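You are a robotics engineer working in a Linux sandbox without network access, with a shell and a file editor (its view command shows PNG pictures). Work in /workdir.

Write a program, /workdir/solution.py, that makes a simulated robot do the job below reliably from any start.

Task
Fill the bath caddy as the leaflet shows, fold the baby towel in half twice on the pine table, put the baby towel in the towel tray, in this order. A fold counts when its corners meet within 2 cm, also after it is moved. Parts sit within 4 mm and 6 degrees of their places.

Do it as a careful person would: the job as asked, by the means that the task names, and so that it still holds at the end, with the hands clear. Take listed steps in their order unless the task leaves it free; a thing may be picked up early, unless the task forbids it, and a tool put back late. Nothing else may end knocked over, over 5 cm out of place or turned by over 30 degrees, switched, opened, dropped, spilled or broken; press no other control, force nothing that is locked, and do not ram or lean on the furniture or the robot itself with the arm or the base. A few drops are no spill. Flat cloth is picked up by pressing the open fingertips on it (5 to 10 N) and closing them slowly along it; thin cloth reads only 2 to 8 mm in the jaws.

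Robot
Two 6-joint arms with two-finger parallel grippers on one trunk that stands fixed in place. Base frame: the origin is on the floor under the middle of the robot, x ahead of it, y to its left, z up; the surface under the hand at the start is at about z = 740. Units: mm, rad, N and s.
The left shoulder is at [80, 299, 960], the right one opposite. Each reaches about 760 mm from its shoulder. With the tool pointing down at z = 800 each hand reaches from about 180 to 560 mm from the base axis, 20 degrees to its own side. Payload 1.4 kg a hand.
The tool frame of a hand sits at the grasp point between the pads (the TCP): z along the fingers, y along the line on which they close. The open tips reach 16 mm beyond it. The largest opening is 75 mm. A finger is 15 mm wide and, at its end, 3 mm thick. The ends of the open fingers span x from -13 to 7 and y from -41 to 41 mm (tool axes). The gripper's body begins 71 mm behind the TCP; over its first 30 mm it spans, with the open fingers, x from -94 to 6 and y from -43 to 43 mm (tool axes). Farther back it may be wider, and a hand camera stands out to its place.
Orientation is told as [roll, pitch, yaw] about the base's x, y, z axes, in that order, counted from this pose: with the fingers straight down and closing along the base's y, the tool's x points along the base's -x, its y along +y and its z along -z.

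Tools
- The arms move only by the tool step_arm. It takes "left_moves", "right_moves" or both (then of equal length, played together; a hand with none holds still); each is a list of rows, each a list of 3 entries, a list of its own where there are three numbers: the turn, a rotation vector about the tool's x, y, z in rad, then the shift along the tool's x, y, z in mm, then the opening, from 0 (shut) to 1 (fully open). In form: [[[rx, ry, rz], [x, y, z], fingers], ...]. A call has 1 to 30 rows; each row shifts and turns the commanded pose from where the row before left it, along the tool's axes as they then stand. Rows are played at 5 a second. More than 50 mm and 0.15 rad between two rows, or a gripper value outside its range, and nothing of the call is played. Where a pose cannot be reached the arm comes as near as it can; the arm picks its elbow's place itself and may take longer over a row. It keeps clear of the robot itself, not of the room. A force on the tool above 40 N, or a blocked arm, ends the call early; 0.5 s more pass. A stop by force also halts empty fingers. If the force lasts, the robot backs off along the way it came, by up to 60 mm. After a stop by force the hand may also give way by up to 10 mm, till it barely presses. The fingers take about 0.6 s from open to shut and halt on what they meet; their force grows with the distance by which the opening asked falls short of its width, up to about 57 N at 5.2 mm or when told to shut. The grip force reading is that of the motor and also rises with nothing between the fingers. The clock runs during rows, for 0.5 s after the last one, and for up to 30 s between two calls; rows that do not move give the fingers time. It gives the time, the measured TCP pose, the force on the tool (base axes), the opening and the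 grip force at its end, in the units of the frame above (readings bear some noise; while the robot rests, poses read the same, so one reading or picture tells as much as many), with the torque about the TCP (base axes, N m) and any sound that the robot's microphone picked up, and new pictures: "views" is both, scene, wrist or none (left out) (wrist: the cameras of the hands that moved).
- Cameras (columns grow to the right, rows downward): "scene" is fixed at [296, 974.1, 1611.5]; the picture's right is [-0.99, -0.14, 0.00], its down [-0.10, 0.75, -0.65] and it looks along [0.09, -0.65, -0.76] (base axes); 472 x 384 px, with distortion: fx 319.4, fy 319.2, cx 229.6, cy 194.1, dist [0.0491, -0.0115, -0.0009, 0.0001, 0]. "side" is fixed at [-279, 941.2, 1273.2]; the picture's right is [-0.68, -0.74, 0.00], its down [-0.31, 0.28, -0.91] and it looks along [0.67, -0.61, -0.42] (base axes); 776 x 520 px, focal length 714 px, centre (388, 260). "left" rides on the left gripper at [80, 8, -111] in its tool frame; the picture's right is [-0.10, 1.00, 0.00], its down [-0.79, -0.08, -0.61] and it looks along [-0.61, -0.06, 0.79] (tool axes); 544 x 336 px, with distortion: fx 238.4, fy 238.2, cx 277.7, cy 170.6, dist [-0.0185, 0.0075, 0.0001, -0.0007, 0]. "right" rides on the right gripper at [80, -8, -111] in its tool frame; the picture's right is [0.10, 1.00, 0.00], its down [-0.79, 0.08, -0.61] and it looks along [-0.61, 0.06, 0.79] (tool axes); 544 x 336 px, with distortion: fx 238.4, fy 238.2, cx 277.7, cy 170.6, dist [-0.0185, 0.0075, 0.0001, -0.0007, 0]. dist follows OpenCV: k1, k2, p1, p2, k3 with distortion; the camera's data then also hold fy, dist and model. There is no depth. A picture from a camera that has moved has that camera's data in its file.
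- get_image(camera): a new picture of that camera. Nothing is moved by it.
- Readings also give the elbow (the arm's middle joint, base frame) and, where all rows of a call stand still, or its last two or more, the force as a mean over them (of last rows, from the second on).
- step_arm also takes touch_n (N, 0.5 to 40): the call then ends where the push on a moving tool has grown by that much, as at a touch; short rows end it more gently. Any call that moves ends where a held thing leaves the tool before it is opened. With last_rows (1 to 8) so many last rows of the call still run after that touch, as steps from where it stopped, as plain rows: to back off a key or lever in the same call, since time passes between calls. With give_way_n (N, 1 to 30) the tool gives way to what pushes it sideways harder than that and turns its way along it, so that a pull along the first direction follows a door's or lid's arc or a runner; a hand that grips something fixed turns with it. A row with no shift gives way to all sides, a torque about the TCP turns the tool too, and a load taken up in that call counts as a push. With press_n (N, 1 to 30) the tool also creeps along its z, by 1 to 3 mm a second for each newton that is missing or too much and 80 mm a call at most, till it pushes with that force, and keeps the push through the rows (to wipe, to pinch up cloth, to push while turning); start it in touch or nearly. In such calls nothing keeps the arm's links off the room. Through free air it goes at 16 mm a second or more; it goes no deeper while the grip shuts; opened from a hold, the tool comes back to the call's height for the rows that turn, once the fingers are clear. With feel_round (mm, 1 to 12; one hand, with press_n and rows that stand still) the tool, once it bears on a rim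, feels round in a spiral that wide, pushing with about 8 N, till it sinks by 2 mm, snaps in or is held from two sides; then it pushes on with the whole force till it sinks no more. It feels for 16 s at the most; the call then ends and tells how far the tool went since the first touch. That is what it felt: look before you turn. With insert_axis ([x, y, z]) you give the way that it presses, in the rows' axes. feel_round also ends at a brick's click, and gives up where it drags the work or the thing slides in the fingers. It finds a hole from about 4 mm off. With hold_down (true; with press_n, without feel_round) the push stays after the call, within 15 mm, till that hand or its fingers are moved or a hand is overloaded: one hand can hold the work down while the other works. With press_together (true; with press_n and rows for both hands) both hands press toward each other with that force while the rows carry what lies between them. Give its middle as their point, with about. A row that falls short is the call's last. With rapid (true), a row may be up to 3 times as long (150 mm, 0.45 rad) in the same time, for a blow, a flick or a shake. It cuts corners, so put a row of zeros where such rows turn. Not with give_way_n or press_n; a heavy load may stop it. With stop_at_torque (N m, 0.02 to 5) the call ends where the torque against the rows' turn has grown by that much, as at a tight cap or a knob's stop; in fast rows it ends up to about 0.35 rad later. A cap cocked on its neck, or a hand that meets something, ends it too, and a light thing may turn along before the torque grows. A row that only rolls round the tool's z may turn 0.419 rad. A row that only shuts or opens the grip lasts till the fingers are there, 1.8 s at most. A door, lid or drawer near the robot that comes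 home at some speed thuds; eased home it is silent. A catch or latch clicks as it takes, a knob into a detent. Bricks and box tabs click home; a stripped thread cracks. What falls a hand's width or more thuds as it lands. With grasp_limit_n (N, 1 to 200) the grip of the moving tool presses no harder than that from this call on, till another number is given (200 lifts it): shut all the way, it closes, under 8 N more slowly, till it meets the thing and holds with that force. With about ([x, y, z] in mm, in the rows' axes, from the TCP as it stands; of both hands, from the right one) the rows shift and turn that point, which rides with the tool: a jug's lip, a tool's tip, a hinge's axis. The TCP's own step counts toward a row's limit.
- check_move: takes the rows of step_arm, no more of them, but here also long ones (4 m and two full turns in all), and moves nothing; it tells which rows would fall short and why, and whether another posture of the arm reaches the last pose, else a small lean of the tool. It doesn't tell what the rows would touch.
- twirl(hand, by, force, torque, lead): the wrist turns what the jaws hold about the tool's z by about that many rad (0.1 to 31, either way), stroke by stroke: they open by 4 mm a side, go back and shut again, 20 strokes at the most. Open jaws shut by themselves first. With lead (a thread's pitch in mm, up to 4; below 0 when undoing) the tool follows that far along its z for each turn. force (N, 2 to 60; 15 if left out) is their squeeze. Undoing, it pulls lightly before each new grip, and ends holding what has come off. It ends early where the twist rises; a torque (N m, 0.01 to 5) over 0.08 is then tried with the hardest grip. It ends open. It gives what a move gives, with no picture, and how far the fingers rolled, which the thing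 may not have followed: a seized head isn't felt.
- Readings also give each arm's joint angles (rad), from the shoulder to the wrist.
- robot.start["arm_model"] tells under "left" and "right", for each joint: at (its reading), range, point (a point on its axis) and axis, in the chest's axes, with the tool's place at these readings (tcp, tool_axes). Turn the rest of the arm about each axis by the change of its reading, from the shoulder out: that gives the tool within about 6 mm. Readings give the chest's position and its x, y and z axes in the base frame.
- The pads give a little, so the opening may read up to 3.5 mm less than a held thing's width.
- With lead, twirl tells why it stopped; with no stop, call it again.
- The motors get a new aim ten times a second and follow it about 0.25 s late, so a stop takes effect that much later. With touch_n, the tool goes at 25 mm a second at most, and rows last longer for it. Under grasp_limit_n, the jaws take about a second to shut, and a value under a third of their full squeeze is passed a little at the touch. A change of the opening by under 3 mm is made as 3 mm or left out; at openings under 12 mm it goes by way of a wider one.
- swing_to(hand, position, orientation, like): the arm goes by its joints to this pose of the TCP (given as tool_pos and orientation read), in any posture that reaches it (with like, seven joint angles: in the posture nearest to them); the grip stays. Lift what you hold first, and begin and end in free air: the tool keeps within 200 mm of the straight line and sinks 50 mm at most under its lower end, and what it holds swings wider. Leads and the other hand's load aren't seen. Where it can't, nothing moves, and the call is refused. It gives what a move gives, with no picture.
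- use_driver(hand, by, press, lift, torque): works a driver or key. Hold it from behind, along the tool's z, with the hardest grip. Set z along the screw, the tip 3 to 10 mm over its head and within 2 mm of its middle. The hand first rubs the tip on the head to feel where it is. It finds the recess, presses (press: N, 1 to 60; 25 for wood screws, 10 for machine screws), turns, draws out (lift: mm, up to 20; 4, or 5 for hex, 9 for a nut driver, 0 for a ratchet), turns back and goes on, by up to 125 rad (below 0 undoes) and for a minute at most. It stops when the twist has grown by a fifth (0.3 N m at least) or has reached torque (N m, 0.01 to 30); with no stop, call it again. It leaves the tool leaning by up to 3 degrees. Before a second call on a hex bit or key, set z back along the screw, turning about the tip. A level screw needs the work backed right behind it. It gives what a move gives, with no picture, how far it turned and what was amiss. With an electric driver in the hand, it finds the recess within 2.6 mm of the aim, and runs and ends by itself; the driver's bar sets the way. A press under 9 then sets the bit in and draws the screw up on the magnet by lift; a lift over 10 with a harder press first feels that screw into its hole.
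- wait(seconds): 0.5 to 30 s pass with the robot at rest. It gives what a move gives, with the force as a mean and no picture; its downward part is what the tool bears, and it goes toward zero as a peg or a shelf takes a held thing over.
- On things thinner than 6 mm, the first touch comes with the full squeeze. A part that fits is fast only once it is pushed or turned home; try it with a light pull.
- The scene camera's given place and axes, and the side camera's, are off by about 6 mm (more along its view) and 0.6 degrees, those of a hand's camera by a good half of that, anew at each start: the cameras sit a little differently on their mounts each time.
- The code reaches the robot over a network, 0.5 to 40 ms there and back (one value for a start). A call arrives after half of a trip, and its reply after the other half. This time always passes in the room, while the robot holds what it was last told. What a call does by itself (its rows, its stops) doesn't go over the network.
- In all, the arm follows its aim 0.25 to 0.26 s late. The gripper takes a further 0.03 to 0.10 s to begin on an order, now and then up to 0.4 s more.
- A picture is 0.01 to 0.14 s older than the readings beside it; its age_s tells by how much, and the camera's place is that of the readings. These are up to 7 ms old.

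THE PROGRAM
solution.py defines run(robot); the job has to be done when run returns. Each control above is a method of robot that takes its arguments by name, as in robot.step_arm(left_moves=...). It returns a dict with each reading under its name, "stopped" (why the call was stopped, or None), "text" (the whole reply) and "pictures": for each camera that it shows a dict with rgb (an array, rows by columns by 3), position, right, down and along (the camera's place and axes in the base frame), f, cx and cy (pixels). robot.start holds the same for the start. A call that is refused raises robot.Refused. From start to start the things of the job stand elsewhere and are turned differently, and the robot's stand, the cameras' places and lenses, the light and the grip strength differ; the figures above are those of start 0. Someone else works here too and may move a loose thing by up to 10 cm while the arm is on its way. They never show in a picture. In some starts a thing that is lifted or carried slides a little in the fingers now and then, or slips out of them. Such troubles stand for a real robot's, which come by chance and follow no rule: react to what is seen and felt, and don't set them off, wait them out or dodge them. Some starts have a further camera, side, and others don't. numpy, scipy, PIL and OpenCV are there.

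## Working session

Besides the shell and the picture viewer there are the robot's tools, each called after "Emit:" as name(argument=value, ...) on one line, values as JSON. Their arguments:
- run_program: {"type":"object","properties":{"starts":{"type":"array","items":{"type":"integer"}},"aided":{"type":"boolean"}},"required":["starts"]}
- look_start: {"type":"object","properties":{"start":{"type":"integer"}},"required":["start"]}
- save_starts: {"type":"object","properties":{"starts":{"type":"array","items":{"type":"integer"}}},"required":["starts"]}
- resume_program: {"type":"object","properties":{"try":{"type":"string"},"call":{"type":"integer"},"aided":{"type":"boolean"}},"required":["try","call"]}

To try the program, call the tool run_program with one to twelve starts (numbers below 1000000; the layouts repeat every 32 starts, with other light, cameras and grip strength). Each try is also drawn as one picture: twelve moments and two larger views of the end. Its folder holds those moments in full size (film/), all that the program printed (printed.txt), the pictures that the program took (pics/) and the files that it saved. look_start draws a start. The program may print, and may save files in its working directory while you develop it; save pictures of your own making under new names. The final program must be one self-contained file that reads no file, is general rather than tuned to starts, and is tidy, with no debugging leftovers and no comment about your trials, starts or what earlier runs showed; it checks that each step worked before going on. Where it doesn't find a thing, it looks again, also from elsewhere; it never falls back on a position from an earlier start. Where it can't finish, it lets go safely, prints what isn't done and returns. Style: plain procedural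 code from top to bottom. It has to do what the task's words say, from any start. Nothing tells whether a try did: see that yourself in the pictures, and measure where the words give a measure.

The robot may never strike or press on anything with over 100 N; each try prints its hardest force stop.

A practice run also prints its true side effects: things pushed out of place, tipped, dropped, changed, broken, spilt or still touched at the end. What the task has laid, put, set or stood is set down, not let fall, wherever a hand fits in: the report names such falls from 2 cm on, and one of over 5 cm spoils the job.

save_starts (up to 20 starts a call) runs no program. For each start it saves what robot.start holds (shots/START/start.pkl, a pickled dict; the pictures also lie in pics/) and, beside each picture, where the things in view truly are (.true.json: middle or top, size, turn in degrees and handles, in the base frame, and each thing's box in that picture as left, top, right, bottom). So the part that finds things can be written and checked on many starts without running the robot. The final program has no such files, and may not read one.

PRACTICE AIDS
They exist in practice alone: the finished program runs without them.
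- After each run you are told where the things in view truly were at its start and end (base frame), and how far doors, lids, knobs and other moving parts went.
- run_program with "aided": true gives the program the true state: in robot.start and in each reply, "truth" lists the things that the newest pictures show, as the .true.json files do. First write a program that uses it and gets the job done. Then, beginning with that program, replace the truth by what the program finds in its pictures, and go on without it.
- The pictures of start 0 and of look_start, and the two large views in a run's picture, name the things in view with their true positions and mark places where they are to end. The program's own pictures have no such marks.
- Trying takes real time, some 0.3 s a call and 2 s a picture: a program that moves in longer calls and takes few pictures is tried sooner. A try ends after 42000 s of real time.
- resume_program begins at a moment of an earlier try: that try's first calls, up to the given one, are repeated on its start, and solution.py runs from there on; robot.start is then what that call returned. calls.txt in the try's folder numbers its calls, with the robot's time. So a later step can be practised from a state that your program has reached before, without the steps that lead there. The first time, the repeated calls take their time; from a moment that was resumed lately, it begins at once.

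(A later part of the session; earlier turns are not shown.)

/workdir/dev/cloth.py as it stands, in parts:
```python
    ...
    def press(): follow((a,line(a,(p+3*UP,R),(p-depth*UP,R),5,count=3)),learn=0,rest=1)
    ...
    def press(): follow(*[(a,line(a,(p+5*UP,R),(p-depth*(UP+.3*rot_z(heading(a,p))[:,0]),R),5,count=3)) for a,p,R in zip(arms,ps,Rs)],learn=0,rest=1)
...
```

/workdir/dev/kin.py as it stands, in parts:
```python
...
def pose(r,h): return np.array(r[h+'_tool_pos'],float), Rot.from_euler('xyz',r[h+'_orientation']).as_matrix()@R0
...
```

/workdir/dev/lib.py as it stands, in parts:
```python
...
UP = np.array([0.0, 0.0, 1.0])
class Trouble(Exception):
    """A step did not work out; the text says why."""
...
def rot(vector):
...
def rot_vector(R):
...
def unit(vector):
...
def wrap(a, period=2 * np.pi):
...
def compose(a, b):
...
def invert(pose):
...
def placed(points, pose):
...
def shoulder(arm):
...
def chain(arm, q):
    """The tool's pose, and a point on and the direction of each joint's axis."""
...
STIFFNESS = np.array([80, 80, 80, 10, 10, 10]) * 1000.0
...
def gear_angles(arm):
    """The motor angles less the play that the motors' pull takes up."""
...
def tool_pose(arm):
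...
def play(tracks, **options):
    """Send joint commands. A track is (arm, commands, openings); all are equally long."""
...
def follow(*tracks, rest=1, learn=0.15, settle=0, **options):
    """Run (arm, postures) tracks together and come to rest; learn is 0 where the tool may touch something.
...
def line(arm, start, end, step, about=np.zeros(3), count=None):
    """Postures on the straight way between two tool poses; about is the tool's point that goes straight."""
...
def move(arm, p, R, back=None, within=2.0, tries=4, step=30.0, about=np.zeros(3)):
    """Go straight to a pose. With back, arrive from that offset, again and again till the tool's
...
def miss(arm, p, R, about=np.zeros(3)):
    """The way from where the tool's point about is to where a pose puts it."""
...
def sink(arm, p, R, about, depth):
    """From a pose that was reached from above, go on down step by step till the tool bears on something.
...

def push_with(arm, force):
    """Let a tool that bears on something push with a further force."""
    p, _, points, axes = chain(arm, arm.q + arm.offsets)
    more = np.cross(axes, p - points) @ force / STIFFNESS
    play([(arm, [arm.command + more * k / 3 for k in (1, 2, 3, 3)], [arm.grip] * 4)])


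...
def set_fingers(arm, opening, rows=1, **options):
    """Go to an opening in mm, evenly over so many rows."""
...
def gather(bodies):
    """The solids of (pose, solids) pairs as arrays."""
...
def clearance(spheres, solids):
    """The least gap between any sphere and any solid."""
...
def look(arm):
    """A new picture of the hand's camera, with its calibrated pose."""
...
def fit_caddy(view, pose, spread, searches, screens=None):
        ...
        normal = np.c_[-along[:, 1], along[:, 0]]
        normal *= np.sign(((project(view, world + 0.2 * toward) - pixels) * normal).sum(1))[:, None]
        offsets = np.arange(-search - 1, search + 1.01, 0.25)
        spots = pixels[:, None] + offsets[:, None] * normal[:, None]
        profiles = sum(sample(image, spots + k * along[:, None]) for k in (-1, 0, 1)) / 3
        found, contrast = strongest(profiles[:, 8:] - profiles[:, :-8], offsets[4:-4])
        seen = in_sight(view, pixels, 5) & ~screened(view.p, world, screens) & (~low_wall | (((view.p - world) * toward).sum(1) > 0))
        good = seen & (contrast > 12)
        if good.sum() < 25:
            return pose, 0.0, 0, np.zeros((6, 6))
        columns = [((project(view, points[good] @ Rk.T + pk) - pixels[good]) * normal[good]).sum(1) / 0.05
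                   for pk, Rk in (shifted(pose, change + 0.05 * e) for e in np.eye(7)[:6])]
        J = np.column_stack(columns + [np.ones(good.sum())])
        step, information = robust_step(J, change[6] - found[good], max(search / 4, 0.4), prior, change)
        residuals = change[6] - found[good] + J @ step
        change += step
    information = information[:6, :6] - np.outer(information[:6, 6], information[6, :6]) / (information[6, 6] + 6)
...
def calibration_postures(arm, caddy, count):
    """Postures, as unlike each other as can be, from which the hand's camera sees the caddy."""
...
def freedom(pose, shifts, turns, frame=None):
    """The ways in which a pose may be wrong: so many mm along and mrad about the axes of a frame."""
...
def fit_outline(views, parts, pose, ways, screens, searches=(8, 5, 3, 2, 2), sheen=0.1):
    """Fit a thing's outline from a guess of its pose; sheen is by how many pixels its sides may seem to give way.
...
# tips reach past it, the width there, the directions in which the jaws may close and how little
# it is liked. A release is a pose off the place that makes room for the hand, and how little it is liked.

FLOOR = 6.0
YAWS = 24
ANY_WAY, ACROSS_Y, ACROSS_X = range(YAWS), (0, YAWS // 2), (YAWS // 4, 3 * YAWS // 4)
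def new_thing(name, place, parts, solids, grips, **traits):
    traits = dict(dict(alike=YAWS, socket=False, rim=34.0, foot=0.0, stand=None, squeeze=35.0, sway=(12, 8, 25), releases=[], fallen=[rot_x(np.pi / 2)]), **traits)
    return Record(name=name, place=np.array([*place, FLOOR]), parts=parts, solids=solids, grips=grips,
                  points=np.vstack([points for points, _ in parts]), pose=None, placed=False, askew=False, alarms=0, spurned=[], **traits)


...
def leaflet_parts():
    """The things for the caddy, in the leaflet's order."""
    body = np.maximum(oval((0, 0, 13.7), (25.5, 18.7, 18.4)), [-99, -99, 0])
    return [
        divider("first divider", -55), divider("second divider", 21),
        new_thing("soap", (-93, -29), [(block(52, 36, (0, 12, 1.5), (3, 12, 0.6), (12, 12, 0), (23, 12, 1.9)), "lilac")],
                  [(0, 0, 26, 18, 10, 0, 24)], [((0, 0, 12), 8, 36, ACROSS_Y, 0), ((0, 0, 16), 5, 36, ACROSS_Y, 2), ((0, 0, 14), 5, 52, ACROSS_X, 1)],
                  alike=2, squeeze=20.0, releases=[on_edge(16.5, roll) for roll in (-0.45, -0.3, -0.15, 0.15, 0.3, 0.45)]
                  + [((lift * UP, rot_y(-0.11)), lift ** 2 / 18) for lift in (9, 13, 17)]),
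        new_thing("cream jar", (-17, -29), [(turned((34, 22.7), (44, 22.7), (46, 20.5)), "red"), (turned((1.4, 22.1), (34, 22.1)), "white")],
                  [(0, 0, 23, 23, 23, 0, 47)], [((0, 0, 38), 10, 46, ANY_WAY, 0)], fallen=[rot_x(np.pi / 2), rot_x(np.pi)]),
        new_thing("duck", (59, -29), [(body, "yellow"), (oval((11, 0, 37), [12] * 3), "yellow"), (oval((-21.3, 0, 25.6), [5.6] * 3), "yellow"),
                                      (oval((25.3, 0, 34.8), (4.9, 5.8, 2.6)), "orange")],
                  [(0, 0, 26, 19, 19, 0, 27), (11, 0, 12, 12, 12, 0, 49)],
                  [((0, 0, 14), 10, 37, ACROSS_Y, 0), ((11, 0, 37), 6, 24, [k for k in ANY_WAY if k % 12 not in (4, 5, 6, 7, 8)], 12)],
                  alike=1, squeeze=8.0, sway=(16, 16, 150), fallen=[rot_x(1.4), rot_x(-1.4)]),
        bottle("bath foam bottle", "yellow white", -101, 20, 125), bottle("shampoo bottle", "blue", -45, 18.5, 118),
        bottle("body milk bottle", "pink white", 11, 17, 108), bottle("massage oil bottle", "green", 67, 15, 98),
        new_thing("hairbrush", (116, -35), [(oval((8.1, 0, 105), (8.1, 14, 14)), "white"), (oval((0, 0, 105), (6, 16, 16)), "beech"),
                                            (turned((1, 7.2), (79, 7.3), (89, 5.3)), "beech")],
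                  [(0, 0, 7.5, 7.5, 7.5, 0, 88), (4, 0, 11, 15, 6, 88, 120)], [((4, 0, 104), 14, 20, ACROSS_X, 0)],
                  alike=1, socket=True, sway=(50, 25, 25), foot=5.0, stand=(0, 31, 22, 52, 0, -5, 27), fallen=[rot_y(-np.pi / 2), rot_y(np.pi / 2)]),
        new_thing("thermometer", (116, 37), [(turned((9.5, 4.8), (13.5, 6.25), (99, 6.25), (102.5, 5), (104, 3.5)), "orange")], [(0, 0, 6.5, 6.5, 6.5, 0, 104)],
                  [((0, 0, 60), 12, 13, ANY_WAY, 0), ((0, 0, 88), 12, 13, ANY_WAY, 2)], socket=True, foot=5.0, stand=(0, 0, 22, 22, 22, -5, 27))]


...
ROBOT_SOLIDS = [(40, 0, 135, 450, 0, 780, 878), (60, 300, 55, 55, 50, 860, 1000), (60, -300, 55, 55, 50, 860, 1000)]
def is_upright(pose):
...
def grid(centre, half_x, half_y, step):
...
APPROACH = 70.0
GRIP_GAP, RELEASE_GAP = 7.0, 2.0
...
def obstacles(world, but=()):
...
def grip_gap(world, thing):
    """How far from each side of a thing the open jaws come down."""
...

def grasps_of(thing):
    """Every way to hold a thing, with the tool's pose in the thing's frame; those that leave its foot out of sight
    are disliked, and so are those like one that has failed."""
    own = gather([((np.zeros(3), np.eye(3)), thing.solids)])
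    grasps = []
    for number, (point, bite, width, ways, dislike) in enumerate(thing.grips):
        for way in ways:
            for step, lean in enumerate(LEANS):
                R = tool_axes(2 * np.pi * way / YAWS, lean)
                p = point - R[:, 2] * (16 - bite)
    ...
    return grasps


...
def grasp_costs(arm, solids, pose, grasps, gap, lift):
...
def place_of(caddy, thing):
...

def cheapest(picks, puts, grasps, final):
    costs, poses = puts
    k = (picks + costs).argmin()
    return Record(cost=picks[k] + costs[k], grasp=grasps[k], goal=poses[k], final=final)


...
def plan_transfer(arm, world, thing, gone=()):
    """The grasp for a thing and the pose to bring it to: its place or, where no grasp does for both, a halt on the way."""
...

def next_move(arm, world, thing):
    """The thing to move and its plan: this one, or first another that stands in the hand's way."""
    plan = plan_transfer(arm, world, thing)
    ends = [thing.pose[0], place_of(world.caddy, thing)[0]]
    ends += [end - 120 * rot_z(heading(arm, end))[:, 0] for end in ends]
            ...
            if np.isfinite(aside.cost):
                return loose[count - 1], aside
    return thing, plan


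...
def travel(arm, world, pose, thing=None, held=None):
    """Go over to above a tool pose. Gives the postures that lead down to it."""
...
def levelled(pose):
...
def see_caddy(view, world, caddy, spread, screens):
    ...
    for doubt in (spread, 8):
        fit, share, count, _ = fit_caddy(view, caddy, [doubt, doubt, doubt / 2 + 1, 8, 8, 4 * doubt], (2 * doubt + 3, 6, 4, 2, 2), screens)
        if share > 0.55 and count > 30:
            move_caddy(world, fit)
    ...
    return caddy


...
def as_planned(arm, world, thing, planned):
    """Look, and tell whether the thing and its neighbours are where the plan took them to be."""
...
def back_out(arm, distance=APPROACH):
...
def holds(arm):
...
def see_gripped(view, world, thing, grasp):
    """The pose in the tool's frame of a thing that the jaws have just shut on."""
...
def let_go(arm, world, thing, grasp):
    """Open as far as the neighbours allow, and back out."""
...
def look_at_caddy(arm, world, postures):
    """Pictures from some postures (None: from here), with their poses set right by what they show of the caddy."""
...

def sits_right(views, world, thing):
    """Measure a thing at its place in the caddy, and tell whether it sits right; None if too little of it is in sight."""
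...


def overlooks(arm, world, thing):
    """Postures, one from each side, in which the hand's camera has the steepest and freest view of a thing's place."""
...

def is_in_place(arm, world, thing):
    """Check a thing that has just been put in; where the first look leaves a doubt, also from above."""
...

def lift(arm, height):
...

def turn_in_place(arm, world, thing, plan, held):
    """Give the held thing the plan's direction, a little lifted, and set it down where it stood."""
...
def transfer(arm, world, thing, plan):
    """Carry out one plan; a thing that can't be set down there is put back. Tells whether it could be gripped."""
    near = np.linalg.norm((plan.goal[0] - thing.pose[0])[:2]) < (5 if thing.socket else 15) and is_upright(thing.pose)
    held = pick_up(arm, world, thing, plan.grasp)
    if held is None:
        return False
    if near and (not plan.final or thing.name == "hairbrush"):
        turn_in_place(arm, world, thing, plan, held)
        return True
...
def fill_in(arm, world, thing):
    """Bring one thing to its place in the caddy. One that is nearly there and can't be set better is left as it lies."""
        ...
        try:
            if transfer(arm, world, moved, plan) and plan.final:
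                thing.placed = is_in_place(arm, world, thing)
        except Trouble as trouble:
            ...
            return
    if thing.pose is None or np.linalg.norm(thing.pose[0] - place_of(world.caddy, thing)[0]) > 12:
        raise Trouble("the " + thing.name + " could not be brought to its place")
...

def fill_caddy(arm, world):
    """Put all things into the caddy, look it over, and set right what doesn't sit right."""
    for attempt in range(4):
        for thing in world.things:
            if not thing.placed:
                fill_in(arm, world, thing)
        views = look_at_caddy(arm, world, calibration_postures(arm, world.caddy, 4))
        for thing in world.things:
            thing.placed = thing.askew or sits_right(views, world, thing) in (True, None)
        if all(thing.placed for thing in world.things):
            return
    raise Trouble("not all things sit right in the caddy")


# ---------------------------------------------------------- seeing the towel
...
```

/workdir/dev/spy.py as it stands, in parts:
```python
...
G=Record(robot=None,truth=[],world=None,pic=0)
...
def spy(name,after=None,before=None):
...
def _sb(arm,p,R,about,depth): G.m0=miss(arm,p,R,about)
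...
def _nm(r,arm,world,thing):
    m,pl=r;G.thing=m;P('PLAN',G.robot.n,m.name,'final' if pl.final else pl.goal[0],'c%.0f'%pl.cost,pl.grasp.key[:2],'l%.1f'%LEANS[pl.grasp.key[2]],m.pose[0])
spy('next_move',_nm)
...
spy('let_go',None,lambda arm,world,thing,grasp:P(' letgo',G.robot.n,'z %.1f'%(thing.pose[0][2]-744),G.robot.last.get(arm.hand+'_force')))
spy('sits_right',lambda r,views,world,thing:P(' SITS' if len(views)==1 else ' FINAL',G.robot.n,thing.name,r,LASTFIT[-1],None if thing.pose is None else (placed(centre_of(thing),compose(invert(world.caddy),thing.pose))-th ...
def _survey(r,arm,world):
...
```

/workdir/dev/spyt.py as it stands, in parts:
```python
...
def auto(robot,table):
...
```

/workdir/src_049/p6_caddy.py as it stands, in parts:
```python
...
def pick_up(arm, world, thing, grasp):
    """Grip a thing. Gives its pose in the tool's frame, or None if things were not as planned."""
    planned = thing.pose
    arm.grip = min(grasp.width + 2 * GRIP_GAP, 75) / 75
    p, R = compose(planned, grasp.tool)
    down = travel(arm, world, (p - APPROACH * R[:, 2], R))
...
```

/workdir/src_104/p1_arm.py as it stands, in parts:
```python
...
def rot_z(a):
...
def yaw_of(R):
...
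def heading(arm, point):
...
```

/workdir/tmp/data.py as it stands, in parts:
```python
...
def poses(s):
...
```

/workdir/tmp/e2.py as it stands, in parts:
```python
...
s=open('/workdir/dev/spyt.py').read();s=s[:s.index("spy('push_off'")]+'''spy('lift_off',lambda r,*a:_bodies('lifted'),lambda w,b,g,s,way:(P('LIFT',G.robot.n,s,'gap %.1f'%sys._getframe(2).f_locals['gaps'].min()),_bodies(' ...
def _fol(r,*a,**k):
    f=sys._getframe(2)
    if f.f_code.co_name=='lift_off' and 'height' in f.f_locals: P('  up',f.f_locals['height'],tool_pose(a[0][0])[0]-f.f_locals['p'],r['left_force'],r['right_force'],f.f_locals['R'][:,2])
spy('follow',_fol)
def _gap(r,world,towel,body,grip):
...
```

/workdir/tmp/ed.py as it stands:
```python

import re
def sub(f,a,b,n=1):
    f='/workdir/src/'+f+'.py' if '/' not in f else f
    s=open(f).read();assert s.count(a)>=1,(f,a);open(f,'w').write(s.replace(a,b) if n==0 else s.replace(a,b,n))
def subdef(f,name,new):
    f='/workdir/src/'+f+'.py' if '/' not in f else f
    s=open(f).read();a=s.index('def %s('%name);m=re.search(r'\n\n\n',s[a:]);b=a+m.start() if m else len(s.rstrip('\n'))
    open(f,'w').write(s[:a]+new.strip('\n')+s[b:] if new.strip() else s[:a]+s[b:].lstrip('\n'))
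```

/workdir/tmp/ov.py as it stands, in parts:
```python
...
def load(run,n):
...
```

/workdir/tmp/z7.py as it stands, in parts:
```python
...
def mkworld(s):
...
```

```bash
cd /workdir/tmp && cat > z9.py <<'E'
from z7 import *
from ov import load
import glob
n=max(int(f.split('/v')[-1][:-4]) for f in glob.glob('../runs/093_start19/v*.pkl') if int(f.split('/v')[-1][:-4])<209)
v,T=load('093_start19',n);s=[t for t in T if t['name']=='baby soap'][0];print(s['centre'],s['yaw'])
w,P=mkworld(19)
for t in w.things[:2]: t.pose=place_of(w.caddy,t);t.placed=True
t=w.things[2];print(t.pose[0],np.degrees(yaw_of(t.pose[1])));t.pose=(np.r_[s['centre'][:2],740.],rot_z(np.radians(s['yaw'])))
print([(x.name[:5],x.pose[0][:2].round().tolist()) for x in w.things],w.caddy[0],w.leaflet[0])
g=grasps_of(t)
for but in ([t],w.things):
    c=grasp_costs(arm,obstacles(w,but),t.pose,g,7,45);print(c.min(),g[c.argmin()].key)
c=grasp_costs(arm,gather([((np.zeros(3),np.eye(3)),ROBOT_SOLIDS)]),t.pose,g,7,45);print(c.min(),g[c.argmin()].key,np.degrees(heading(arm,t.pose[0])))
E
python3 z9.py; sed -n '1,149p' ../src/p1_arm.py | grep -n "^def " 
```

```text
[600.0, 618.0, 752.0] 151.0
[534. 633. 740.] 151.0
[('first', [530.0, 413.0]), ('secon', [530.0, 337.0]), ('soap', [600.0, 618.0]), ('cream', [347.0, 451.0]), ('duck', [551.0, 539.0]), ('bath ', [680.0, 443.0]), ('shamp', [680.0, 542.0]), ('body ', [313.0, 601.0]), ('massa', [398.0, 331.0]), ('hairb', [346.0, 255.0]), ('therm', [405.0, 233.0])] [559. 358. 740.] [760. 500. 740.]
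inf (0, 0, 0)
inf (0, 0, 0)
1.18192662697469 (2, 18, 22) 30.493358402475668
11:def rot_x(a):
16:def rot_y(a):
21:def rot_z(a):
26:def rot(vector):
30:def rot_vector(R):
34:def unit(vector):
38:def wrap(a, period=2 * np.pi):
42:def yaw_of(R):
46:def compose(a, b):
50:def invert(pose):
54:def placed(points, pose):
58:def tool_axes(yaw, lean=0.0):
63:def shoulder(arm):
67:def as_drawn(arm):
72:def heading(arm, point):
76:def chain(arm, q):
89:def forward(arm, q):
93:def inverse(arm, p, R):
110:def motors_for(arm, p, R):
116:def slack(q):
123:def elbow_bend(arm, q):
128:def reaches(arm, p, R, margin=0.04):
143:def read_pose(reply, hand):
148:def take_readings(arm, reply):
```

```bash
cd /workdir && cp -r src src_107 && cd tmp && python3 - <<'E'
from ed import *
sub('p2_cam','if good.sum() < 25:','if good.sum() < 12:')
sub('p6_caddy','if share > 0.55 and count > 30:','if share > 0.55 and count > 30 or share > 0.8 and count > 13:')
sub('p4_things','releases=[], fallen','releases=[], presses=[], fallen')
sub('p4_things','alike=2, squeeze=20.0, releases=','alike=2, squeeze=20.0, presses=[((0, 0, 30), 0, 14, ANY_WAY, 0)],\n                  releases=')
sub('p4_things','and how little it is liked.\n\nFLOOR','and how little it is liked.\n# A press is told like a grip, for fingertips that hover over a flat top.\n\nFLOOR')
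sub('p5_plan','def grasps_of(thing):','def grasps_of(thing, grips):')
sub('p5_plan','enumerate(thing.grips)','enumerate(grips)')
sub('p5_plan','grasps_of(thing)\n','grasps_of(thing, thing.grips)\n',0)
sub('p5_plan','def cheapest(picks, puts, grasps, final):','def cheapest(picks, puts, grasps, final, slides=False):')
sub('p5_plan','goal=poses[k], final=final)','goal=poses[k], final=final, slides=slides)')
sub('p5_plan','def next_move(','''def is_near_place(world, thing):
    return thing.pose is not None and is_upright(thing.pose) and np.linalg.norm(thing.pose[0] - place_of(world.caddy, thing)[0]) < 15


def plan_slide(arm, world, thing):
    """Where the fingertips press on a flat thing, and where they draw it: the last bit to its place, or to where a grip reaches it."""
    solids, presses, (p, R) = obstacles(world, [thing]), grasps_of(thing, thing.presses), thing.pose
    place, near = place_of(world.caddy, thing), is_near_place(world, thing)
    goal = place[0], rot_z(wrap(yaw_of(place[1]) - yaw_of(R), np.pi)) @ R
    if not near:
        points, grasps = placed(thing.points, thing.pose), grasps_of(thing, thing.grips)
        ways = [way for way in grid(np.zeros(3), 90, 90, 30) if way.any() and (p + way)[1] < max(p[1] + 1, 745)
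                and clearance(np.vstack([np.c_[points + way * k / 5, np.ones(len(points))] for k in range(1, 6)]), solids) > 5]
        goal = min(((p + way, rot_z(turn) @ R) for way in ways for turn in (0, -0.5, 0.5)), default=thing.pose, key=lambda pose: (
            min(grasp_costs(arm, solids, pose, grasps, GRIP_GAP, 45).min(), 99) + np.linalg.norm(pose[0] - shoulder(arm)) / 50))
    picks = grasp_costs(arm, solids, thing.pose, presses, 0, 20) + [press.dislike for press in presses]
    return cheapest(picks, (grasp_costs(arm, solids, goal, presses, 0, 20), [goal] * len(presses)), presses, near, True)


def next_move(''')
sub('p5_plan','''    plan = plan_transfer(arm, world, thing)
    ends =''','''    can_slide = bool(thing.presses) and is_upright(thing.pose)
    if can_slide and is_near_place(world, thing):
        return thing, min(plan_slide(arm, world, thing), plan_transfer(arm, world, thing), key=lambda plan: np.isinf(plan.cost))
    plan = plan_transfer(arm, world, thing)
    ends =''')
sub('p5_plan','''                return loose[count - 1], aside
    return thing, plan''','''                return loose[count - 1], aside
    return thing, plan_slide(arm, world, thing) if can_slide and np.isinf(plan.cost) else plan''')
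subdef('p1_arm','push_with','''def creep(arm, p, R, about):
    """Bring a tool that drags something to a pose close by, by adding up what its joints fall short."""
    goal = line(arm, (p, R), (p, R), 0, count=1)[0]
    for _ in range(25):
        if np.linalg.norm(miss(arm, p, R, about)[:2]) + 40 * np.linalg.norm(rot_vector(R.T @ tool_pose(arm)[1])) < 1.3:
            return
        play([(arm, [arm.command + np.clip(0.8 * (goal - gear_angles(arm)), -0.01, 0.01)] * 3, [arm.grip] * 3)])


def push_with(arm, force):
    """Let a tool that bears on something push with a further force."""
    p, _, points, axes = chain(arm, arm.q + arm.offsets)
    more = np.cross(axes, p - points) @ force / STIFFNESS
    play([(arm, [arm.command + more * k / 3 for k in (1, 2, 3, 3)], [arm.grip] * 4)])''')
subdef('p6_caddy','pick_up','''def come_to(arm, world, thing, grasp, opening):
    """Bring the open jaws to a thing, looking at it on the way. Tells whether things were as planned."""
    planned, arm.grip = thing.pose, opening / 75
    p, R = compose(planned, grasp.tool)
    down = travel(arm, world, (p - APPROACH * R[:, 2], R))
    if len(down) > 1 and not as_planned(arm, world, thing, planned):
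        return False
    follow((arm, down), rest=2)
    for back in (30, 0):
        if not as_planned(arm, world, thing, planned):
            back_out(arm, APPROACH - 30 if back == 0 else 1)
            return False
        p, R = compose(thing.pose, grasp.tool)
        move(arm, p - back * R[:, 2], R, -14 * R[:, 2], within=3.0 if back else 1.8, step=15)
    return True


def pick_up(arm, world, thing, grasp):
    """Grip a thing. Gives its pose in the tool's frame, or None if things were not as planned."""
    opening = min(grasp.width + 2 * grip_gap(world, thing), 75)
    if not come_to(arm, world, thing, grasp, opening):
        return None
    set_fingers(arm, 0, grasp_limit_n=thing.squeeze)
    if not holds(arm) or not -7 < arm.width - grasp.width < 5:
        set_fingers(arm, max(opening, min(arm.width + 6, 75)))
        back_out(arm)
        return None
    return see_gripped(look(arm), world, thing, grasp)''')
subdef('p6_caddy','turn_in_place','''def slide(arm, world, thing, plan):
    """Press the fingertips on a flat thing and draw it to the plan's goal. Tells whether things were as planned."""
    way, turn, tips = (plan.goal[0] - thing.pose[0]) * [1, 1, 0], yaw_of(plan.goal[1]) - yaw_of(thing.pose[1]), 16 * UP
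    if not come_to(arm, world, thing, plan.grasp, plan.grasp.width):
        return False
    p, R = compose(thing.pose, plan.grasp.tool)
    touch = compose(invert(thing.pose), (p + sink(arm, p, R, tips, 20), R))
    thing.pose = thing.pose[0] + way, rot_z(turn) @ thing.pose[1]
    start, goal = tool_pose(arm), compose(thing.pose, touch)
    if not plan.final:
        follow((arm, line(arm, (start[0] - 6 * UP, start[1]), (goal[0] - 6 * UP, goal[1]), 8, tips)), learn=0)
    creep(arm, *goal, tips)
    lift(arm, 15)
    back_out(arm)
    return True


def set_right(arm, world, thing, plan, held, planned):
    """Bring the held thing, a little lifted, from its planned pose to the plan's goal close by, and set it down.
    The jaws have put right how it leaned along their line, but not how it leans across it."""
    rise, start, point = 18 if thing.socket else 6, tool_pose(arm), plan.grasp.point
    lean = rot(start[1][:, 1] * (np.cross(UP, planned[1][:, 2]) @ start[1][:, 1]) * thing.socket)
    R = levelled(plan.goal)[1] @ (lean @ start[1] @ held[1]).T @ start[1]
    way = (placed(point, thing.pose) + placed(point, levelled(plan.goal)) - placed(point, planned) - placed(placed(point, held), start)) * [1, 1, 0]
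    p = start[0] + way + (start[1] - R) @ placed(point, held)
    stops = [start, (start[0] + rise * UP, start[1]), (p + rise * UP, R)] + [(p, R)] * thing.socket
    follow((arm, [q for a, b in zip(stops, stops[1:]) for q in line(arm, a, b, 15, held[0])]), learn=0)
    if not thing.socket:
        move(arm, p + rise * UP, R, 12 * UP, within=1.2, step=15, about=held[0])
        sink(arm, p + rise * UP, R, held[0], rise + 1)
    thing.pose = compose(tool_pose(arm), held)
    let_go(arm, world, thing, plan.grasp)''')
sub('p6_caddy','''    near = np.linalg.norm((plan.goal[0] - thing.pose[0])[:2]) < (5 if thing.socket else 15) and is_upright(thing.pose)
    held =''','''    planned = thing.pose
    near = np.linalg.norm((plan.goal[0] - planned[0])[:2]) < (6 if thing.socket else 15) and is_upright(planned)
    held =''')
sub('p6_caddy','''    if near and (not plan.final or thing.name == "hairbrush"):
        turn_in_place(arm, world, thing, plan, held)''','''    if near:
        set_right(arm, world, thing, plan, held, planned)''')
subdef('p6_caddy','sits_right','''def sits_right(views, world, thing, leeway):
    """Measure a thing at its place in the caddy, and tell whether it sits within a share of what is allowed;
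    None if too little of it is in sight."""
    place = place_of(world.caddy, thing)
    start = place[0], rot_z(yaw_of(thing.pose[1]))
    middle = (thing.points.max(0) + thing.points.min(0)) / 2 * UP
    tilt = 80 if thing.socket and len(views) > 1 else 25
    ways = freedom(start, [3, 3, 1.2] if thing.socket else [5, 5, 1.2], [tilt, tilt, 100], (place[0] + 20 * UP, np.eye(3)))
    pose, share, count = fit_outline(views, thing.parts, start, ways, obstacles(world, [thing]))
    if count < 25:
        return None
    thing.pose = pose if share > 0.33 else None
    off = 0 if thing.socket else np.linalg.norm((placed(middle, pose) - place[0])[:2])
    turn = abs(wrap(yaw_of(pose[1]) - yaw_of(place[1]), 2 * np.pi / thing.alike)) if thing.alike < YAWS else 0
    lean = 1.15 * np.linalg.norm(pose[1][:2, 2]) if thing.name == "thermometer" and len(views) > 1 else 0
    return share > 0.33 and max(off / 4, np.degrees(max(turn, lean)) / 6) < leeway''')
subdef('p6_caddy','is_in_place','''def is_in_place(arm, world, thing, leeway):
    """Check a thing that has just been put in; one that no hole guides, from above."""
    postures = [] if thing.socket else overlooks(arm, world, thing)
    return sits_right(look_at_caddy(arm, world, postures or [None]), world, thing, leeway) in (True, None)''')
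sub('p6_caddy','''            if transfer(arm, world, moved, plan) and plan.final:
                thing.placed = is_in_place(arm, world, thing)''','''            if (slide if plan.slides else transfer)(arm, world, moved, plan) and plan.final:
                thing.placed = is_in_place(arm, world, thing, min(0.68 + 0.04 * attempt, 0.85))''')
sub('p6_caddy','if thing.pose is None or np.linalg.norm(thing.pose[0] - place_of(world.caddy, thing)[0]) > 12:','if not is_near_place(world, thing):')
subdef('p6_caddy','fill_caddy','''def fill_caddy(arm, world):
    """Put all things into the caddy, look it over, and set right what doesn't sit right."""
    for attempt in range(4):
        for thing in world.things:
            if not thing.placed:
                fill_in(arm, world, thing)
        views = look_at_caddy(arm, world, calibration_postures(arm, world.caddy, 4))
        for thing in world.things:
            right = sits_right(views, world, thing, 0.92) in (True, None)
            thing.askew = not right and is_near_place(world, thing) and (thing.askew or attempt == 3)
            thing.placed = right or thing.askew
        if all(thing.placed for thing in world.things):
            return
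    raise Trouble("not all things are in the caddy")''')
E
cd .. && cat dev/common.py | head -80; for s in 8 11 19 20 15 12; do echo $s $(grep -E '^== (soap|cream|duck|thermo)' runs/093_start$s/log.txt | awk '{print $2,$NF}'); done
```

```text
import pickle,time,sys,json
sys.path.insert(0,'/workdir/tmp')
np.set_printoptions(precision=1,suppress=True,linewidth=220)
_f=open('log.txt','w')
def P(*a): print(*a,file=_f,flush=True)
def TR(robot,cam='scene'):
    r=robot.get_image(camera=cam);return {t['name']:t for t in r['truth']}
def save_state(robot,L,Rt,extra=None):
    pickle.dump(([{k:v for k,v in vars(a).items() if k!='robot'} for a in(L,Rt)],extra),open('state.pkl','wb'))
def load_state(robot,path):
    d,extra=pickle.load(open(path,'rb'));[x.setdefault('tilt',np.eye(3)) for x in d];return Record(robot=robot,**d[0]),Record(robot=robot,**d[1]),extra
def setup(robot):
    L,Rt=new_arm(robot,'left'),new_arm(robot,'right')
    swing(Rt,motors_for(Rt,[300,-330,1000],tool_axes(0,.1)))
    cad=find_caddy(L);cad=calibrate(L,cad,[100,100,300],8)
    swing(L,motors_for(L,[200,600,1000],tool_axes(1.1,0)))
    c2=calibrate(Rt,cad,[.5,.5,2],7)
    swing(Rt,motors_for(Rt,[300,-330,1000],tool_axes(0,.1)))
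    return L,Rt,cad
def corners(robot,cam='side'):
    t=TR(robot,cam)['baby towel'];return np.array(t['own_corners'],float)
def jac(arm):
    p,R,points,axes=chain(arm,arm.q);return np.vstack([np.cross(axes,p-points).T,axes.T])
class Cap(BaseException): pass
class Counted:
    cap=1e9
    def __init__(s,r,n=0): s.r=r;s.n=n;s.start=r.start;s.Refused=r.Refused;s.arms=None;s.extra=None
    def __getattr__(s,k):
        f=getattr(s.r,k)
        def g(**kw):
            if s.n>s.cap: raise Cap()
            s.n+=1;s.last=f(**kw);return s.last
        return g
def mark(robot):
    pickle.dump(([{k:v for k,v in vars(a).items() if k!='robot'} for a in robot.arms],Record(**{k:v for k,v in vars(robot.extra).items() if k!='arms'})),open('state%d.pkl'%robot.n,'wb'));return robot.n
def resume(robot,run,n):
    import os
    robot=Counted(robot,n);f='/workdir/runs/%s/state%d.pkl'%(run,n)
    L,Rt,robot.extra=load_state(robot,f if os.path.exists(f) else '/workdir/runs/%s/state.pkl'%run);robot.arms=[L,Rt];return robot,L,Rt
8 soap 209 cream 282 duck 406 thermometer 893
11 soap 165 cream 292 duck 381 thermometer 1050 soap 1114 duck 1269 thermometer 1366 duck 1432 thermometer 1477
19 soap 184
20 soap 177 cream 255 duck 301 thermometer 686 thermometer 745 duck 813 thermometer 859 duck 922 thermometer 987
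15 soap 151 cream 354 duck 453 thermometer 733
12 soap 160 cream 215 duck 300 thermometer 611 duck 674
```

```bash
cd /workdir/tmp && python3 - <<'E'
from ed import *
sub('p6_caddy','''    R = levelled(plan.goal)[1] @ (lean @ start[1] @ held[1]).T @ start[1]
    way = (placed(point, thing.pose) + placed(point, levelled(plan.goal)) - placed(point, planned) - placed(placed(point, held), start)) * [1, 1, 0]''',
'''    turn = wrap(yaw_of(plan.goal[1]) - yaw_of(planned[1]), 2 * np.pi / (thing.alike if plan.final else 1))
    goal = plan.goal[0] + placed(point, thing.pose) - placed(point, planned), rot_z(yaw_of(planned[1]) + turn)
    R = goal[1] @ (lean @ start[1] @ held[1]).T @ start[1]
    way = (placed(point, goal) - placed(placed(point, held), start)) * [1, 1, 0]''')
sub('/workdir/dev/spy.py',"'final' if pl.final else pl.goal[0],","'final' if pl.final else pl.goal[0],*['SLIDE'][:pl.slides],")
E
cat >> ../dev/spy.py <<'E'
spy('creep',lambda r,arm,p,R,about:P('  CREEP',G.robot.n,G.m0,miss(arm,p,R,about)),lambda arm,p,R,about:_sb(arm,p,R,about,0))
def renew(world):
    for t,n in zip(world.things,leaflet_parts()):
        for k,v in vars(n).items():
            if k not in('pose','placed','askew','alarms','spurned'): setattr(t,k,v)
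    world.eased=getattr(world,'eased',False)
E
cat > ../dev/tail_x.py <<'E'

def _off(r,arm,world,thing):
    m,pl=r
    if pl.final and m.name not in G.done and not m.socket:
        G.done.append(m.name);pl.goal=(pl.goal[0]+[3,-3.5,0],rot_z(0.12)@pl.goal[1])
G.done=[];spy('next_move',_off)
def run(robot):
    robot,L,Rt=auto(robot,[('093_start8',209),('093_start11',165),('093_start19',184),('093_start20',686),('093_start20',745),('093_start15',151)]);w=robot.extra;renew(w);robot.cap=robot.n+600
    try:
        if robot.n>600: fill_caddy(L,w)
        else:
            for t in w.things[2:5]: fill_in(L,w,t)
    except Exception: P(traceback.format_exc()[-600:])
    except Cap: P('Error: CAP')
E
cd .. && dev/build.sh dev/common.py dev/spy.py dev/spyt.py dev/tail_x.py
```

```text
built; undefined: ['RESUME']
```

Emit:
resume_program(try="093_start8", call=209, aided=true)

```text
start 8: the program ran to its end; ended at 477 s after 78 calls; force stops 0; side effects: none; picture: runs/108_start8/film.png
truly, at the start (base frame, mm): bath caddy middle [609.0, 425.0, 760.0], turned -110.0 degrees; bath foam bottle middle [429.0, 813.0, 802.0], turned -140.0 degrees; shampoo bottle middle [636.0, 680.0, 799.0], turned -35.0 degrees; body milk bottle middle [454.0, 548.0, 794.0], turned 171.0 degrees; massage oil bottle middle [529.0, 692.0, 789.0], turned -123.0 degrees; caddy divider middle [377.0, 646.0, 769.0], turned -93.0 degrees; caddy divider middle [374.0, 594.0, 769.0], turned -93.0 degrees; baby soap middle [436.0, 396.0, 752.0], turned -131.0 degrees; cream jar middle [512.0, 810.0, 763.0], turned 98.0 degrees; little duck middle [370.0, 494.0, 764.0], turned 167.0 degrees; baby hairbrush middle [387.0, 281.0, 805.0], turned -73.0 degrees; bath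 thermometer middle [446.0, 302.0, 797.0], turned -73.0 degrees; baby towel middle [490.0, 90.0, 745.0], its own corners [[313.0, 207.0, 743.0], [332.0, -51.0, 743.0], [665.0, -5.0, 743.0], [651.0, 220.0, 743.0]], 96% lying open; pine table top [695.0, 250.0, 740.0], turned -90.0 degrees; towel tray top [477.0, -176.0, 744.0], turned -101.0 degrees; slotted block middle [376.0, 620.0, 750.0], turned -93.0 degrees
truly, at the end (base frame, mm): bath caddy middle [609.0, 425.0, 760.0], turned -110.0 degrees; bath foam bottle middle [429.0, 813.0, 802.0], turned -140.0 degrees; shampoo bottle middle [636.0, 680.0, 799.0], turned -35.0 degrees; body milk bottle middle [338.0, 341.0, 794.0], turned 151.0 degrees; massage oil bottle middle [529.0, 692.0, 789.0], turned -123.0 degrees; caddy divider middle [599.0, 486.0, 769.0], turned -110.0 degrees; baby soap middle [614.0, 518.0, 758.0], turned -104.0 degrees; cream jar middle [512.0, 810.0, 763.0], turned 98.0 degrees; little duck middle [370.0, 494.0, 764.0], turned 167.0 degrees; baby towel middle [490.0, 90.0, 745.0], its own corners [[313.0, 207.0, 743.0], [332.0, -51.0, 743.0], [665.0, -5.0, 743.0], [651.0, 220.0, 743.0]], 96% lying open; pine table top [695.0, 250.0, 740.0], turned -90.0 degrees; towel tray top [477.0, -176.0, 744.0], turned -101.0 degrees; slotted block middle [376.0, 623.0, 750.0], turned -92.0 degrees; towel tray middle [477.0, -176.0, 754.0], turned -101.0 degrees; caddy leaflet middle [930.0, 455.0, 873.0], turned -90.0 degrees; brush block middle [416.0, 293.0, 756.0], turned -73.0 degrees
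```

```bash
cd /workdir && cat > tmp/cl.sh <<'E'
#!/bin/bash
# cl.sh RUNGLOB [extra pattern]: compact caddy log
for d in /workdir/runs/$1*; do echo "# ${d##*/}"; grep -E "^(PLAN|RECOVER|REGAIN|Error|Trace|.*Error|.*Trouble| SITS| FINAL|  CREEP${2:+|$2})" $d/log.txt | sed -e 's/array//g; s/  */ /g' | cut -c1-170; done
E
chmod +x tmp/cl.sh; tmp/cl.sh 108 '  SINK'; tail -5 runs/108_start8/log.txt | cut -c1-200
```

```text
# 108_start8
PLAN 210 soap [434.6 399.1 742.2] c18 (0, 0) l0.0 [434.6 399.1 742.2]
 SINK 230 h 0.2 miss [ 0.5 -0.1 -0.7] at [0.2 0.1] end [0.2 0.1]
PLAN 232 soap final c11 (1, 0) l0.6 [435.3 395.4 740.6]
 SINK 273 h 4.3 miss [-0.2 1.9 0.4] at [ 0.8 -1.3] end [ 0.9 -1.4]
TypeError: <lambda>() takes 4 positional arguments but 5 were given
  File "solution.py", line 2344, in g
    if after: after(r,*a,**k)
              ~~~~~^^^^^^^^^^
TypeError: <lambda>() takes 4 positional arguments but 5 were given
```

```bash
cd /workdir && sed -i "s/spy('sits_right',lambda r,views,world,thing:/spy('sits_right',lambda r,views,world,thing,lee:/" dev/spy.py && dev/build.sh dev/common.py dev/spy.py dev/spyt.py dev/tail_x.py
```

```text
built; undefined: ['RESUME']
```

Emit:
resume_program(try="093_start8", call=209, aided=true)

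```text
start 8: the program ran to its end; ended at 1390 s after 602 calls; force stops 0; side effects: none; picture: runs/109_start8/film.png
truly, at the start (base frame, mm): bath caddy middle [609.0, 425.0, 760.0], turned -110.0 degrees; bath foam bottle middle [429.0, 813.0, 802.0], turned -140.0 degrees; shampoo bottle middle [636.0, 680.0, 799.0], turned -35.0 degrees; body milk bottle middle [454.0, 548.0, 794.0], turned 171.0 degrees; massage oil bottle middle [529.0, 692.0, 789.0], turned -123.0 degrees; caddy divider middle [377.0, 646.0, 769.0], turned -93.0 degrees; caddy divider middle [374.0, 594.0, 769.0], turned -93.0 degrees; baby soap middle [436.0, 396.0, 752.0], turned -131.0 degrees; cream jar middle [512.0, 810.0, 763.0], turned 98.0 degrees; little duck middle [370.0, 494.0, 764.0], turned 167.0 degrees; baby hairbrush middle [387.0, 281.0, 805.0], turned -73.0 degrees; bath thermometer middle [446.0, 302.0, 797.0], turned -73.0 degrees; baby towel middle [490.0, 90.0, 745.0], its own corners [[313.0, 207.0, 743.0], [332.0, -51.0, 743.0], [665.0, -5.0, 743.0], [651.0, 220.0, 743.0]], 96% lying open; pine table top [695.0, 250.0, 740.0], turned -90.0 degrees; towel tray top [477.0, -176.0, 744.0], turned -101.0 degrees; slotted block middle [376.0, 620.0, 750.0], turned -93.0 degrees
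truly, at the end (base frame, mm): bath caddy middle [609.0, 425.0, 760.0], turned -110.0 degrees; bath foam bottle middle [428.0, 813.0, 803.0], turned -142.0 degrees; shampoo bottle middle [636.0, 680.0, 799.0], turned -35.0 degrees; body milk bottle middle [338.0, 341.0, 794.0], turned 151.0 degrees; massage oil bottle middle [529.0, 692.0, 789.0], turned -123.0 degrees; caddy divider middle [573.0, 415.0, 769.0], turned -110.0 degrees; caddy divider middle [599.0, 486.0, 769.0], turned -110.0 degrees; baby soap middle [615.0, 521.0, 758.0], turned -113.0 degrees; cream jar middle [589.0, 450.0, 769.0], turned 40.0 degrees; little duck middle [563.0, 380.0, 770.0], turned -110.0 degrees; baby hairbrush middle [387.0, 281.0, 805.0], turned -73.0 degrees; bath thermometer middle [446.0, 302.0, 797.0], turned -73.0 degrees; baby towel middle [490.0, 90.0, 745.0], its own corners [[313.0, 207.0, 743.0], [332.0, -51.0, 743.0], [665.0, -5.0, 743.0], [651.0, 220.0, 743.0]], 96% lying open; pine table top [695.0, 250.0, 740.0], turned -90.0 degrees; towel tray top [477.0, -176.0, 744.0], turned -101.0 degrees; brush block middle [416.0, 293.0, 756.0], turned -73.0 degrees
```

```bash
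cd /workdir && tmp/cl.sh 109 '  SINK'
```

```text
# 109_start8
PLAN 210 soap [434.6 399.1 742.2] c18 (0, 0) l0.0 [434.6 399.1 742.2]
 SINK 230 h -0.1 miss [ 0.2 -0.1 -0.8] at [-1.2 -0.3] end [-1.2 -0.3]
PLAN 232 soap final c11 (1, 0) l0.6 [433.6 395.2 740.2]
 SINK 274 h 2.8 miss [-0.4 1.1 -2. ] at [-1.6 -1.6] end [-1.7 -1.5]
 FINAL 288 soap False s0.65 n151 (([ 6.4, -4.4, 0.4]), -175, 't3') TRUE off [ 7.2 -4.3 0.5] yaw 6 tilt 0
PLAN 288 soap final SLIDE c2 (0, 18) l0.9 [609.3 520.8 746.4]
 SINK 305 h 21.1 miss [ 1.4 -1.6 -2.3] at [0.7 2.9] end [2.2 2.9]
 CREEP 330 [5.7 4.4 0. ] [0. 0.8 1.6]
 FINAL 341 soap False s0.11 n152 None TRUE off [ 11.3 -15.6 0.5] yaw 0 tilt 0
PLAN 359 soap final SLIDE c5 (0, 18) l0.7 [601.6 521.5 739.8]
 SINK 375 h 20.1 miss [ 1.1 -0.6 -1.4] at [1.8 2.5] end [3.6 3.1]
 CREEP 400 [11.1 2.9 -0. ] [-13.5 -6.3 2.9]
 FINAL 411 soap False s0.78 n143 (([-8.6, 8.1, 0.5]), 177, 't2') TRUE off [-8.6 6.9 0.5] yaw -3 tilt 0
PLAN 411 soap final SLIDE c2 (0, 21) l0.7 [626.4 530.8 746.5]
 SINK 429 h 20.9 miss [-3.2 1.3 -2. ] at [ 3.1 -1.3] end [ 3. -1.5]
 CREEP 454 [-9.9 -5.1 -0. ] [3.4 0.9 0.5]
 FINAL 466 soap False s0.74 n150 (([ 3.5, -6.9, -0.1]), 178, 't2') TRUE off [ 4.2 -7.6 0.5] yaw -4 tilt 0
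PLAN 466 soap final SLIDE c2 (0, 19) l0.8 [608. 524.2 745.9]
 SINK 481 h 20.7 miss [ 0.5 0.8 -1.6] at [ 0.3 -0.3] end [1.9 0.2]
 CREEP 490 [ 6.4 0.5 -0. ] [-0.5 0.1 -0.3]
 FINAL 501 soap False s0.72 n151 (([ 3.3, -6.3, -0.4]), 177, 't1') TRUE off [ 4.2 -7.6 0.5] yaw -4 tilt 0
PLAN 501 soap final SLIDE c2 (0, 19) l0.8 [609. 523.9 745.6]
 SINK 516 h 20.5 miss [ 0.1 -1.3 -1.5] at [-0.1 1.3] end [1.3 2.2]
 CREEP 541 [ 5.9 0.2 -0. ] [ 0.9 -1.2 0.5]
 FINAL 552 soap False s0.72 n152 (([ 4.4, -6.8, 0.1]), 177, 't1') TRUE off [ 5.4 -8.2 0.5] yaw -4 tilt 0
PLAN 552 soap final SLIDE c2 (0, 19) l0.7 [608. 523.2 746.1]
 SINK 566 h 20.0 miss [ 0. -0.7 -1.6] at [0.7 1.1] end [1.1 1.3]
 CREEP 575 [7.5 1.7 0. ] [-1.1 0.1 0. ]
 FINAL 586 soap True s0.78 n147 (([-0.3, 2. , 0.2]), 177, 't3') TRUE off [0.7 1.8 0.5] yaw -3 tilt 0
PLAN 586 cream jar [415. 400. 740.] c23 (0, 4) l1.0 [514.5 816.2 740.2]
 SINK 619 h 4.5 miss [1.8 0.4 1.1] at [-1.3 -0.3] end [ 1.4 -0.1]
PLAN 621 cream jar final c1 (0, 6) l0.5 [416.4 399.9 742.5]
 SINK 661 h 4.1 miss [-0. 0.6 -0.8] at [ 0.3 -0.6] end [ 0.3 -0.6]
 FINAL 675 cream jar False s0.96 n145 (([2.3, 3.9, 0.3]), 67, 't0') TRUE off [ 2.8 3.6 -0.5] yaw 0 tilt 0
PLAN 675 cream jar final c7 (0, 5) l0.5 [594.4 449.5 746.3]
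 SINK 696 h 2.0 miss [-0.3 0.8 -0.8] at [ 0.6 -1. ] end [ 0.6 -1. ]
 FINAL 708 cream jar True s0.96 n152 (([-0.5, 1.8, 1.1]), 61, 't0') TRUE off [ 0.3 1.7 -0.5] yaw 0 tilt 0
PLAN 708 duck final c4 (0, 12) l0.4 [370.4 493.7 740.9]
 SINK 748 h 2.5 miss [-1.3 -0.1 0.5] at [ 2.1 -0. ] end [ 2.1 -0. ]
 SINK 768 h 4.0 miss [-0.4 -0.3 -0.7] at [1.2 0. ] end [ 1.1 -0.1]
 FINAL 782 duck False s0.96 n135 (([1.6, 2.6, 0. ]), 4, 't0') TRUE off [ 1.8 2.2 -0.5] yaw 4 tilt 0
PLAN 782 duck final c13 (1, 11) l0.4 [567. 378.3 746. ]
 SINK 803 h 3.2 miss [-0.1 0.5 -0.2] at [2.7 0.1] end [2.7 0.1]
Error: CAP
```

```bash
cd /workdir/tmp && python3 - <<'E'
from ed import *
sub('p4_things','presses=[((0, 0, 30), 0, 14','presses=[((0, 0, 39), 0, 14')
subdef('p1_arm','creep','''def drag(arm, p, R, about):
    """Take a tool that presses on something toward a pose on its level, step by step till its point about has come that far."""
    way = miss(arm, p, R, about) * [1, 1, 0]
    ahead, start = unit(way), tool_pose(arm)
    for q in line(arm, (start[0] - 3 * UP, start[1]), (p - 3 * UP, R), 2, about) + line(arm, (p - 3 * UP, R), (p - 3 * UP + 14 * ahead, R), 1.5):
        if miss(arm, p, R, about) @ ahead < 0.8:
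            return
        follow((arm, [q]), learn=0)''')
sub('p6_caddy','''    touch = compose(invert(thing.pose), (p + sink(arm, p, R, tips, 20), R))
    thing.pose = thing.pose[0] + way, rot_z(turn) @ thing.pose[1]
    start, goal = tool_pose(arm), compose(thing.pose, touch)
    if not plan.final:
        follow((arm, line(arm, (start[0] - 6 * UP, start[1]), (goal[0] - 6 * UP, goal[1]), 8, tips)), learn=0)
    creep(arm, *goal, tips)
''','''    move(arm, p, R, 12 * UP, within=3.0, step=15, about=tips)
    touch = compose(invert(thing.pose), (p + sink(arm, p, R, tips, 26), R))
    thing.pose = thing.pose[0] + way, rot_z(turn) @ thing.pose[1]
    drag(arm, *compose(thing.pose, touch), tips)
''')
sub('/workdir/dev/spy.py',"spy('creep'","spy('drag'")
sub('/workdir/dev/tail_x.py',"for t in w.things[2:5]: fill_in(L,w,t)","""t=w.things[2];fill_in(L,w,t);home=t.place.copy()
            for d in ([4,4,0],[0,0,0],[-4,4,0],[0,0,0],[0,-6,0],[0,0,0]):
                t.place=home+d;t.placed=False;fill_in(L,w,t)""")
E
cd .. && dev/build.sh dev/common.py dev/spy.py dev/spyt.py dev/tail_x.py
```

```text
built; undefined: ['RESUME']
```

Emit:
resume_program(try="093_start8", call=209, aided=true)

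```text
start 8: the program ran to its end; ended at 1412 s after 602 calls; force stops 0; side effects: none; picture: runs/110_start8/film.png
truly, at the start (base frame, mm): bath caddy middle [609.0, 425.0, 760.0], turned -110.0 degrees; bath foam bottle middle [429.0, 813.0, 802.0], turned -140.0 degrees; shampoo bottle middle [636.0, 680.0, 799.0], turned -35.0 degrees; body milk bottle middle [454.0, 548.0, 794.0], turned 171.0 degrees; massage oil bottle middle [529.0, 692.0, 789.0], turned -123.0 degrees; caddy divider middle [377.0, 646.0, 769.0], turned -93.0 degrees; caddy divider middle [374.0, 594.0, 769.0], turned -93.0 degrees; baby soap middle [436.0, 396.0, 752.0], turned -131.0 degrees; cream jar middle [512.0, 810.0, 763.0], turned 98.0 degrees; little duck middle [370.0, 494.0, 764.0], turned 167.0 degrees; baby hairbrush middle [387.0, 281.0, 805.0], turned -73.0 degrees; bath thermometer middle [446.0, 302.0, 797.0], turned -73.0 degrees; baby towel middle [490.0, 90.0, 745.0], its own corners [[313.0, 207.0, 743.0], [332.0, -51.0, 743.0], [665.0, -5.0, 743.0], [651.0, 220.0, 743.0]], 96% lying open; pine table top [695.0, 250.0, 740.0], turned -90.0 degrees; towel tray top [477.0, -176.0, 744.0], turned -101.0 degrees; slotted block middle [376.0, 620.0, 750.0], turned -93.0 degrees
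truly, at the end (base frame, mm): bath caddy middle [609.0, 425.0, 760.0], turned -110.0 degrees; bath foam bottle middle [429.0, 813.0, 802.0], turned -140.0 degrees; shampoo bottle middle [636.0, 680.0, 799.0], turned -35.0 degrees; body milk bottle middle [338.0, 341.0, 794.0], turned 151.0 degrees; massage oil bottle middle [529.0, 692.0, 789.0], turned -123.0 degrees; caddy divider middle [573.0, 415.0, 769.0], turned -110.0 degrees; caddy divider middle [599.0, 487.0, 769.0], turned -110.0 degrees; baby soap middle [613.0, 519.0, 758.0], turned -112.0 degrees; cream jar middle [512.0, 810.0, 763.0], turned 98.0 degrees; little duck middle [370.0, 494.0, 764.0], turned 167.0 degrees; baby hairbrush middle [387.0, 281.0, 805.0], turned -73.0 degrees; baby towel middle [490.0, 90.0, 745.0], its own corners [[313.0, 207.0, 743.0], [332.0, -51.0, 743.0], [665.0, -5.0, 743.0], [651.0, 220.0, 743.0]], 96% lying open; pine table top [695.0, 250.0, 740.0], turned -90.0 degrees; towel tray top [477.0, -176.0, 744.0], turned -101.0 degrees; slotted block middle [376.0, 623.0, 750.0], turned -92.0 degrees; brush block middle [416.0, 293.0, 756.0], turned -73.0 degrees
While moving the soap: it did not go into its place
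```

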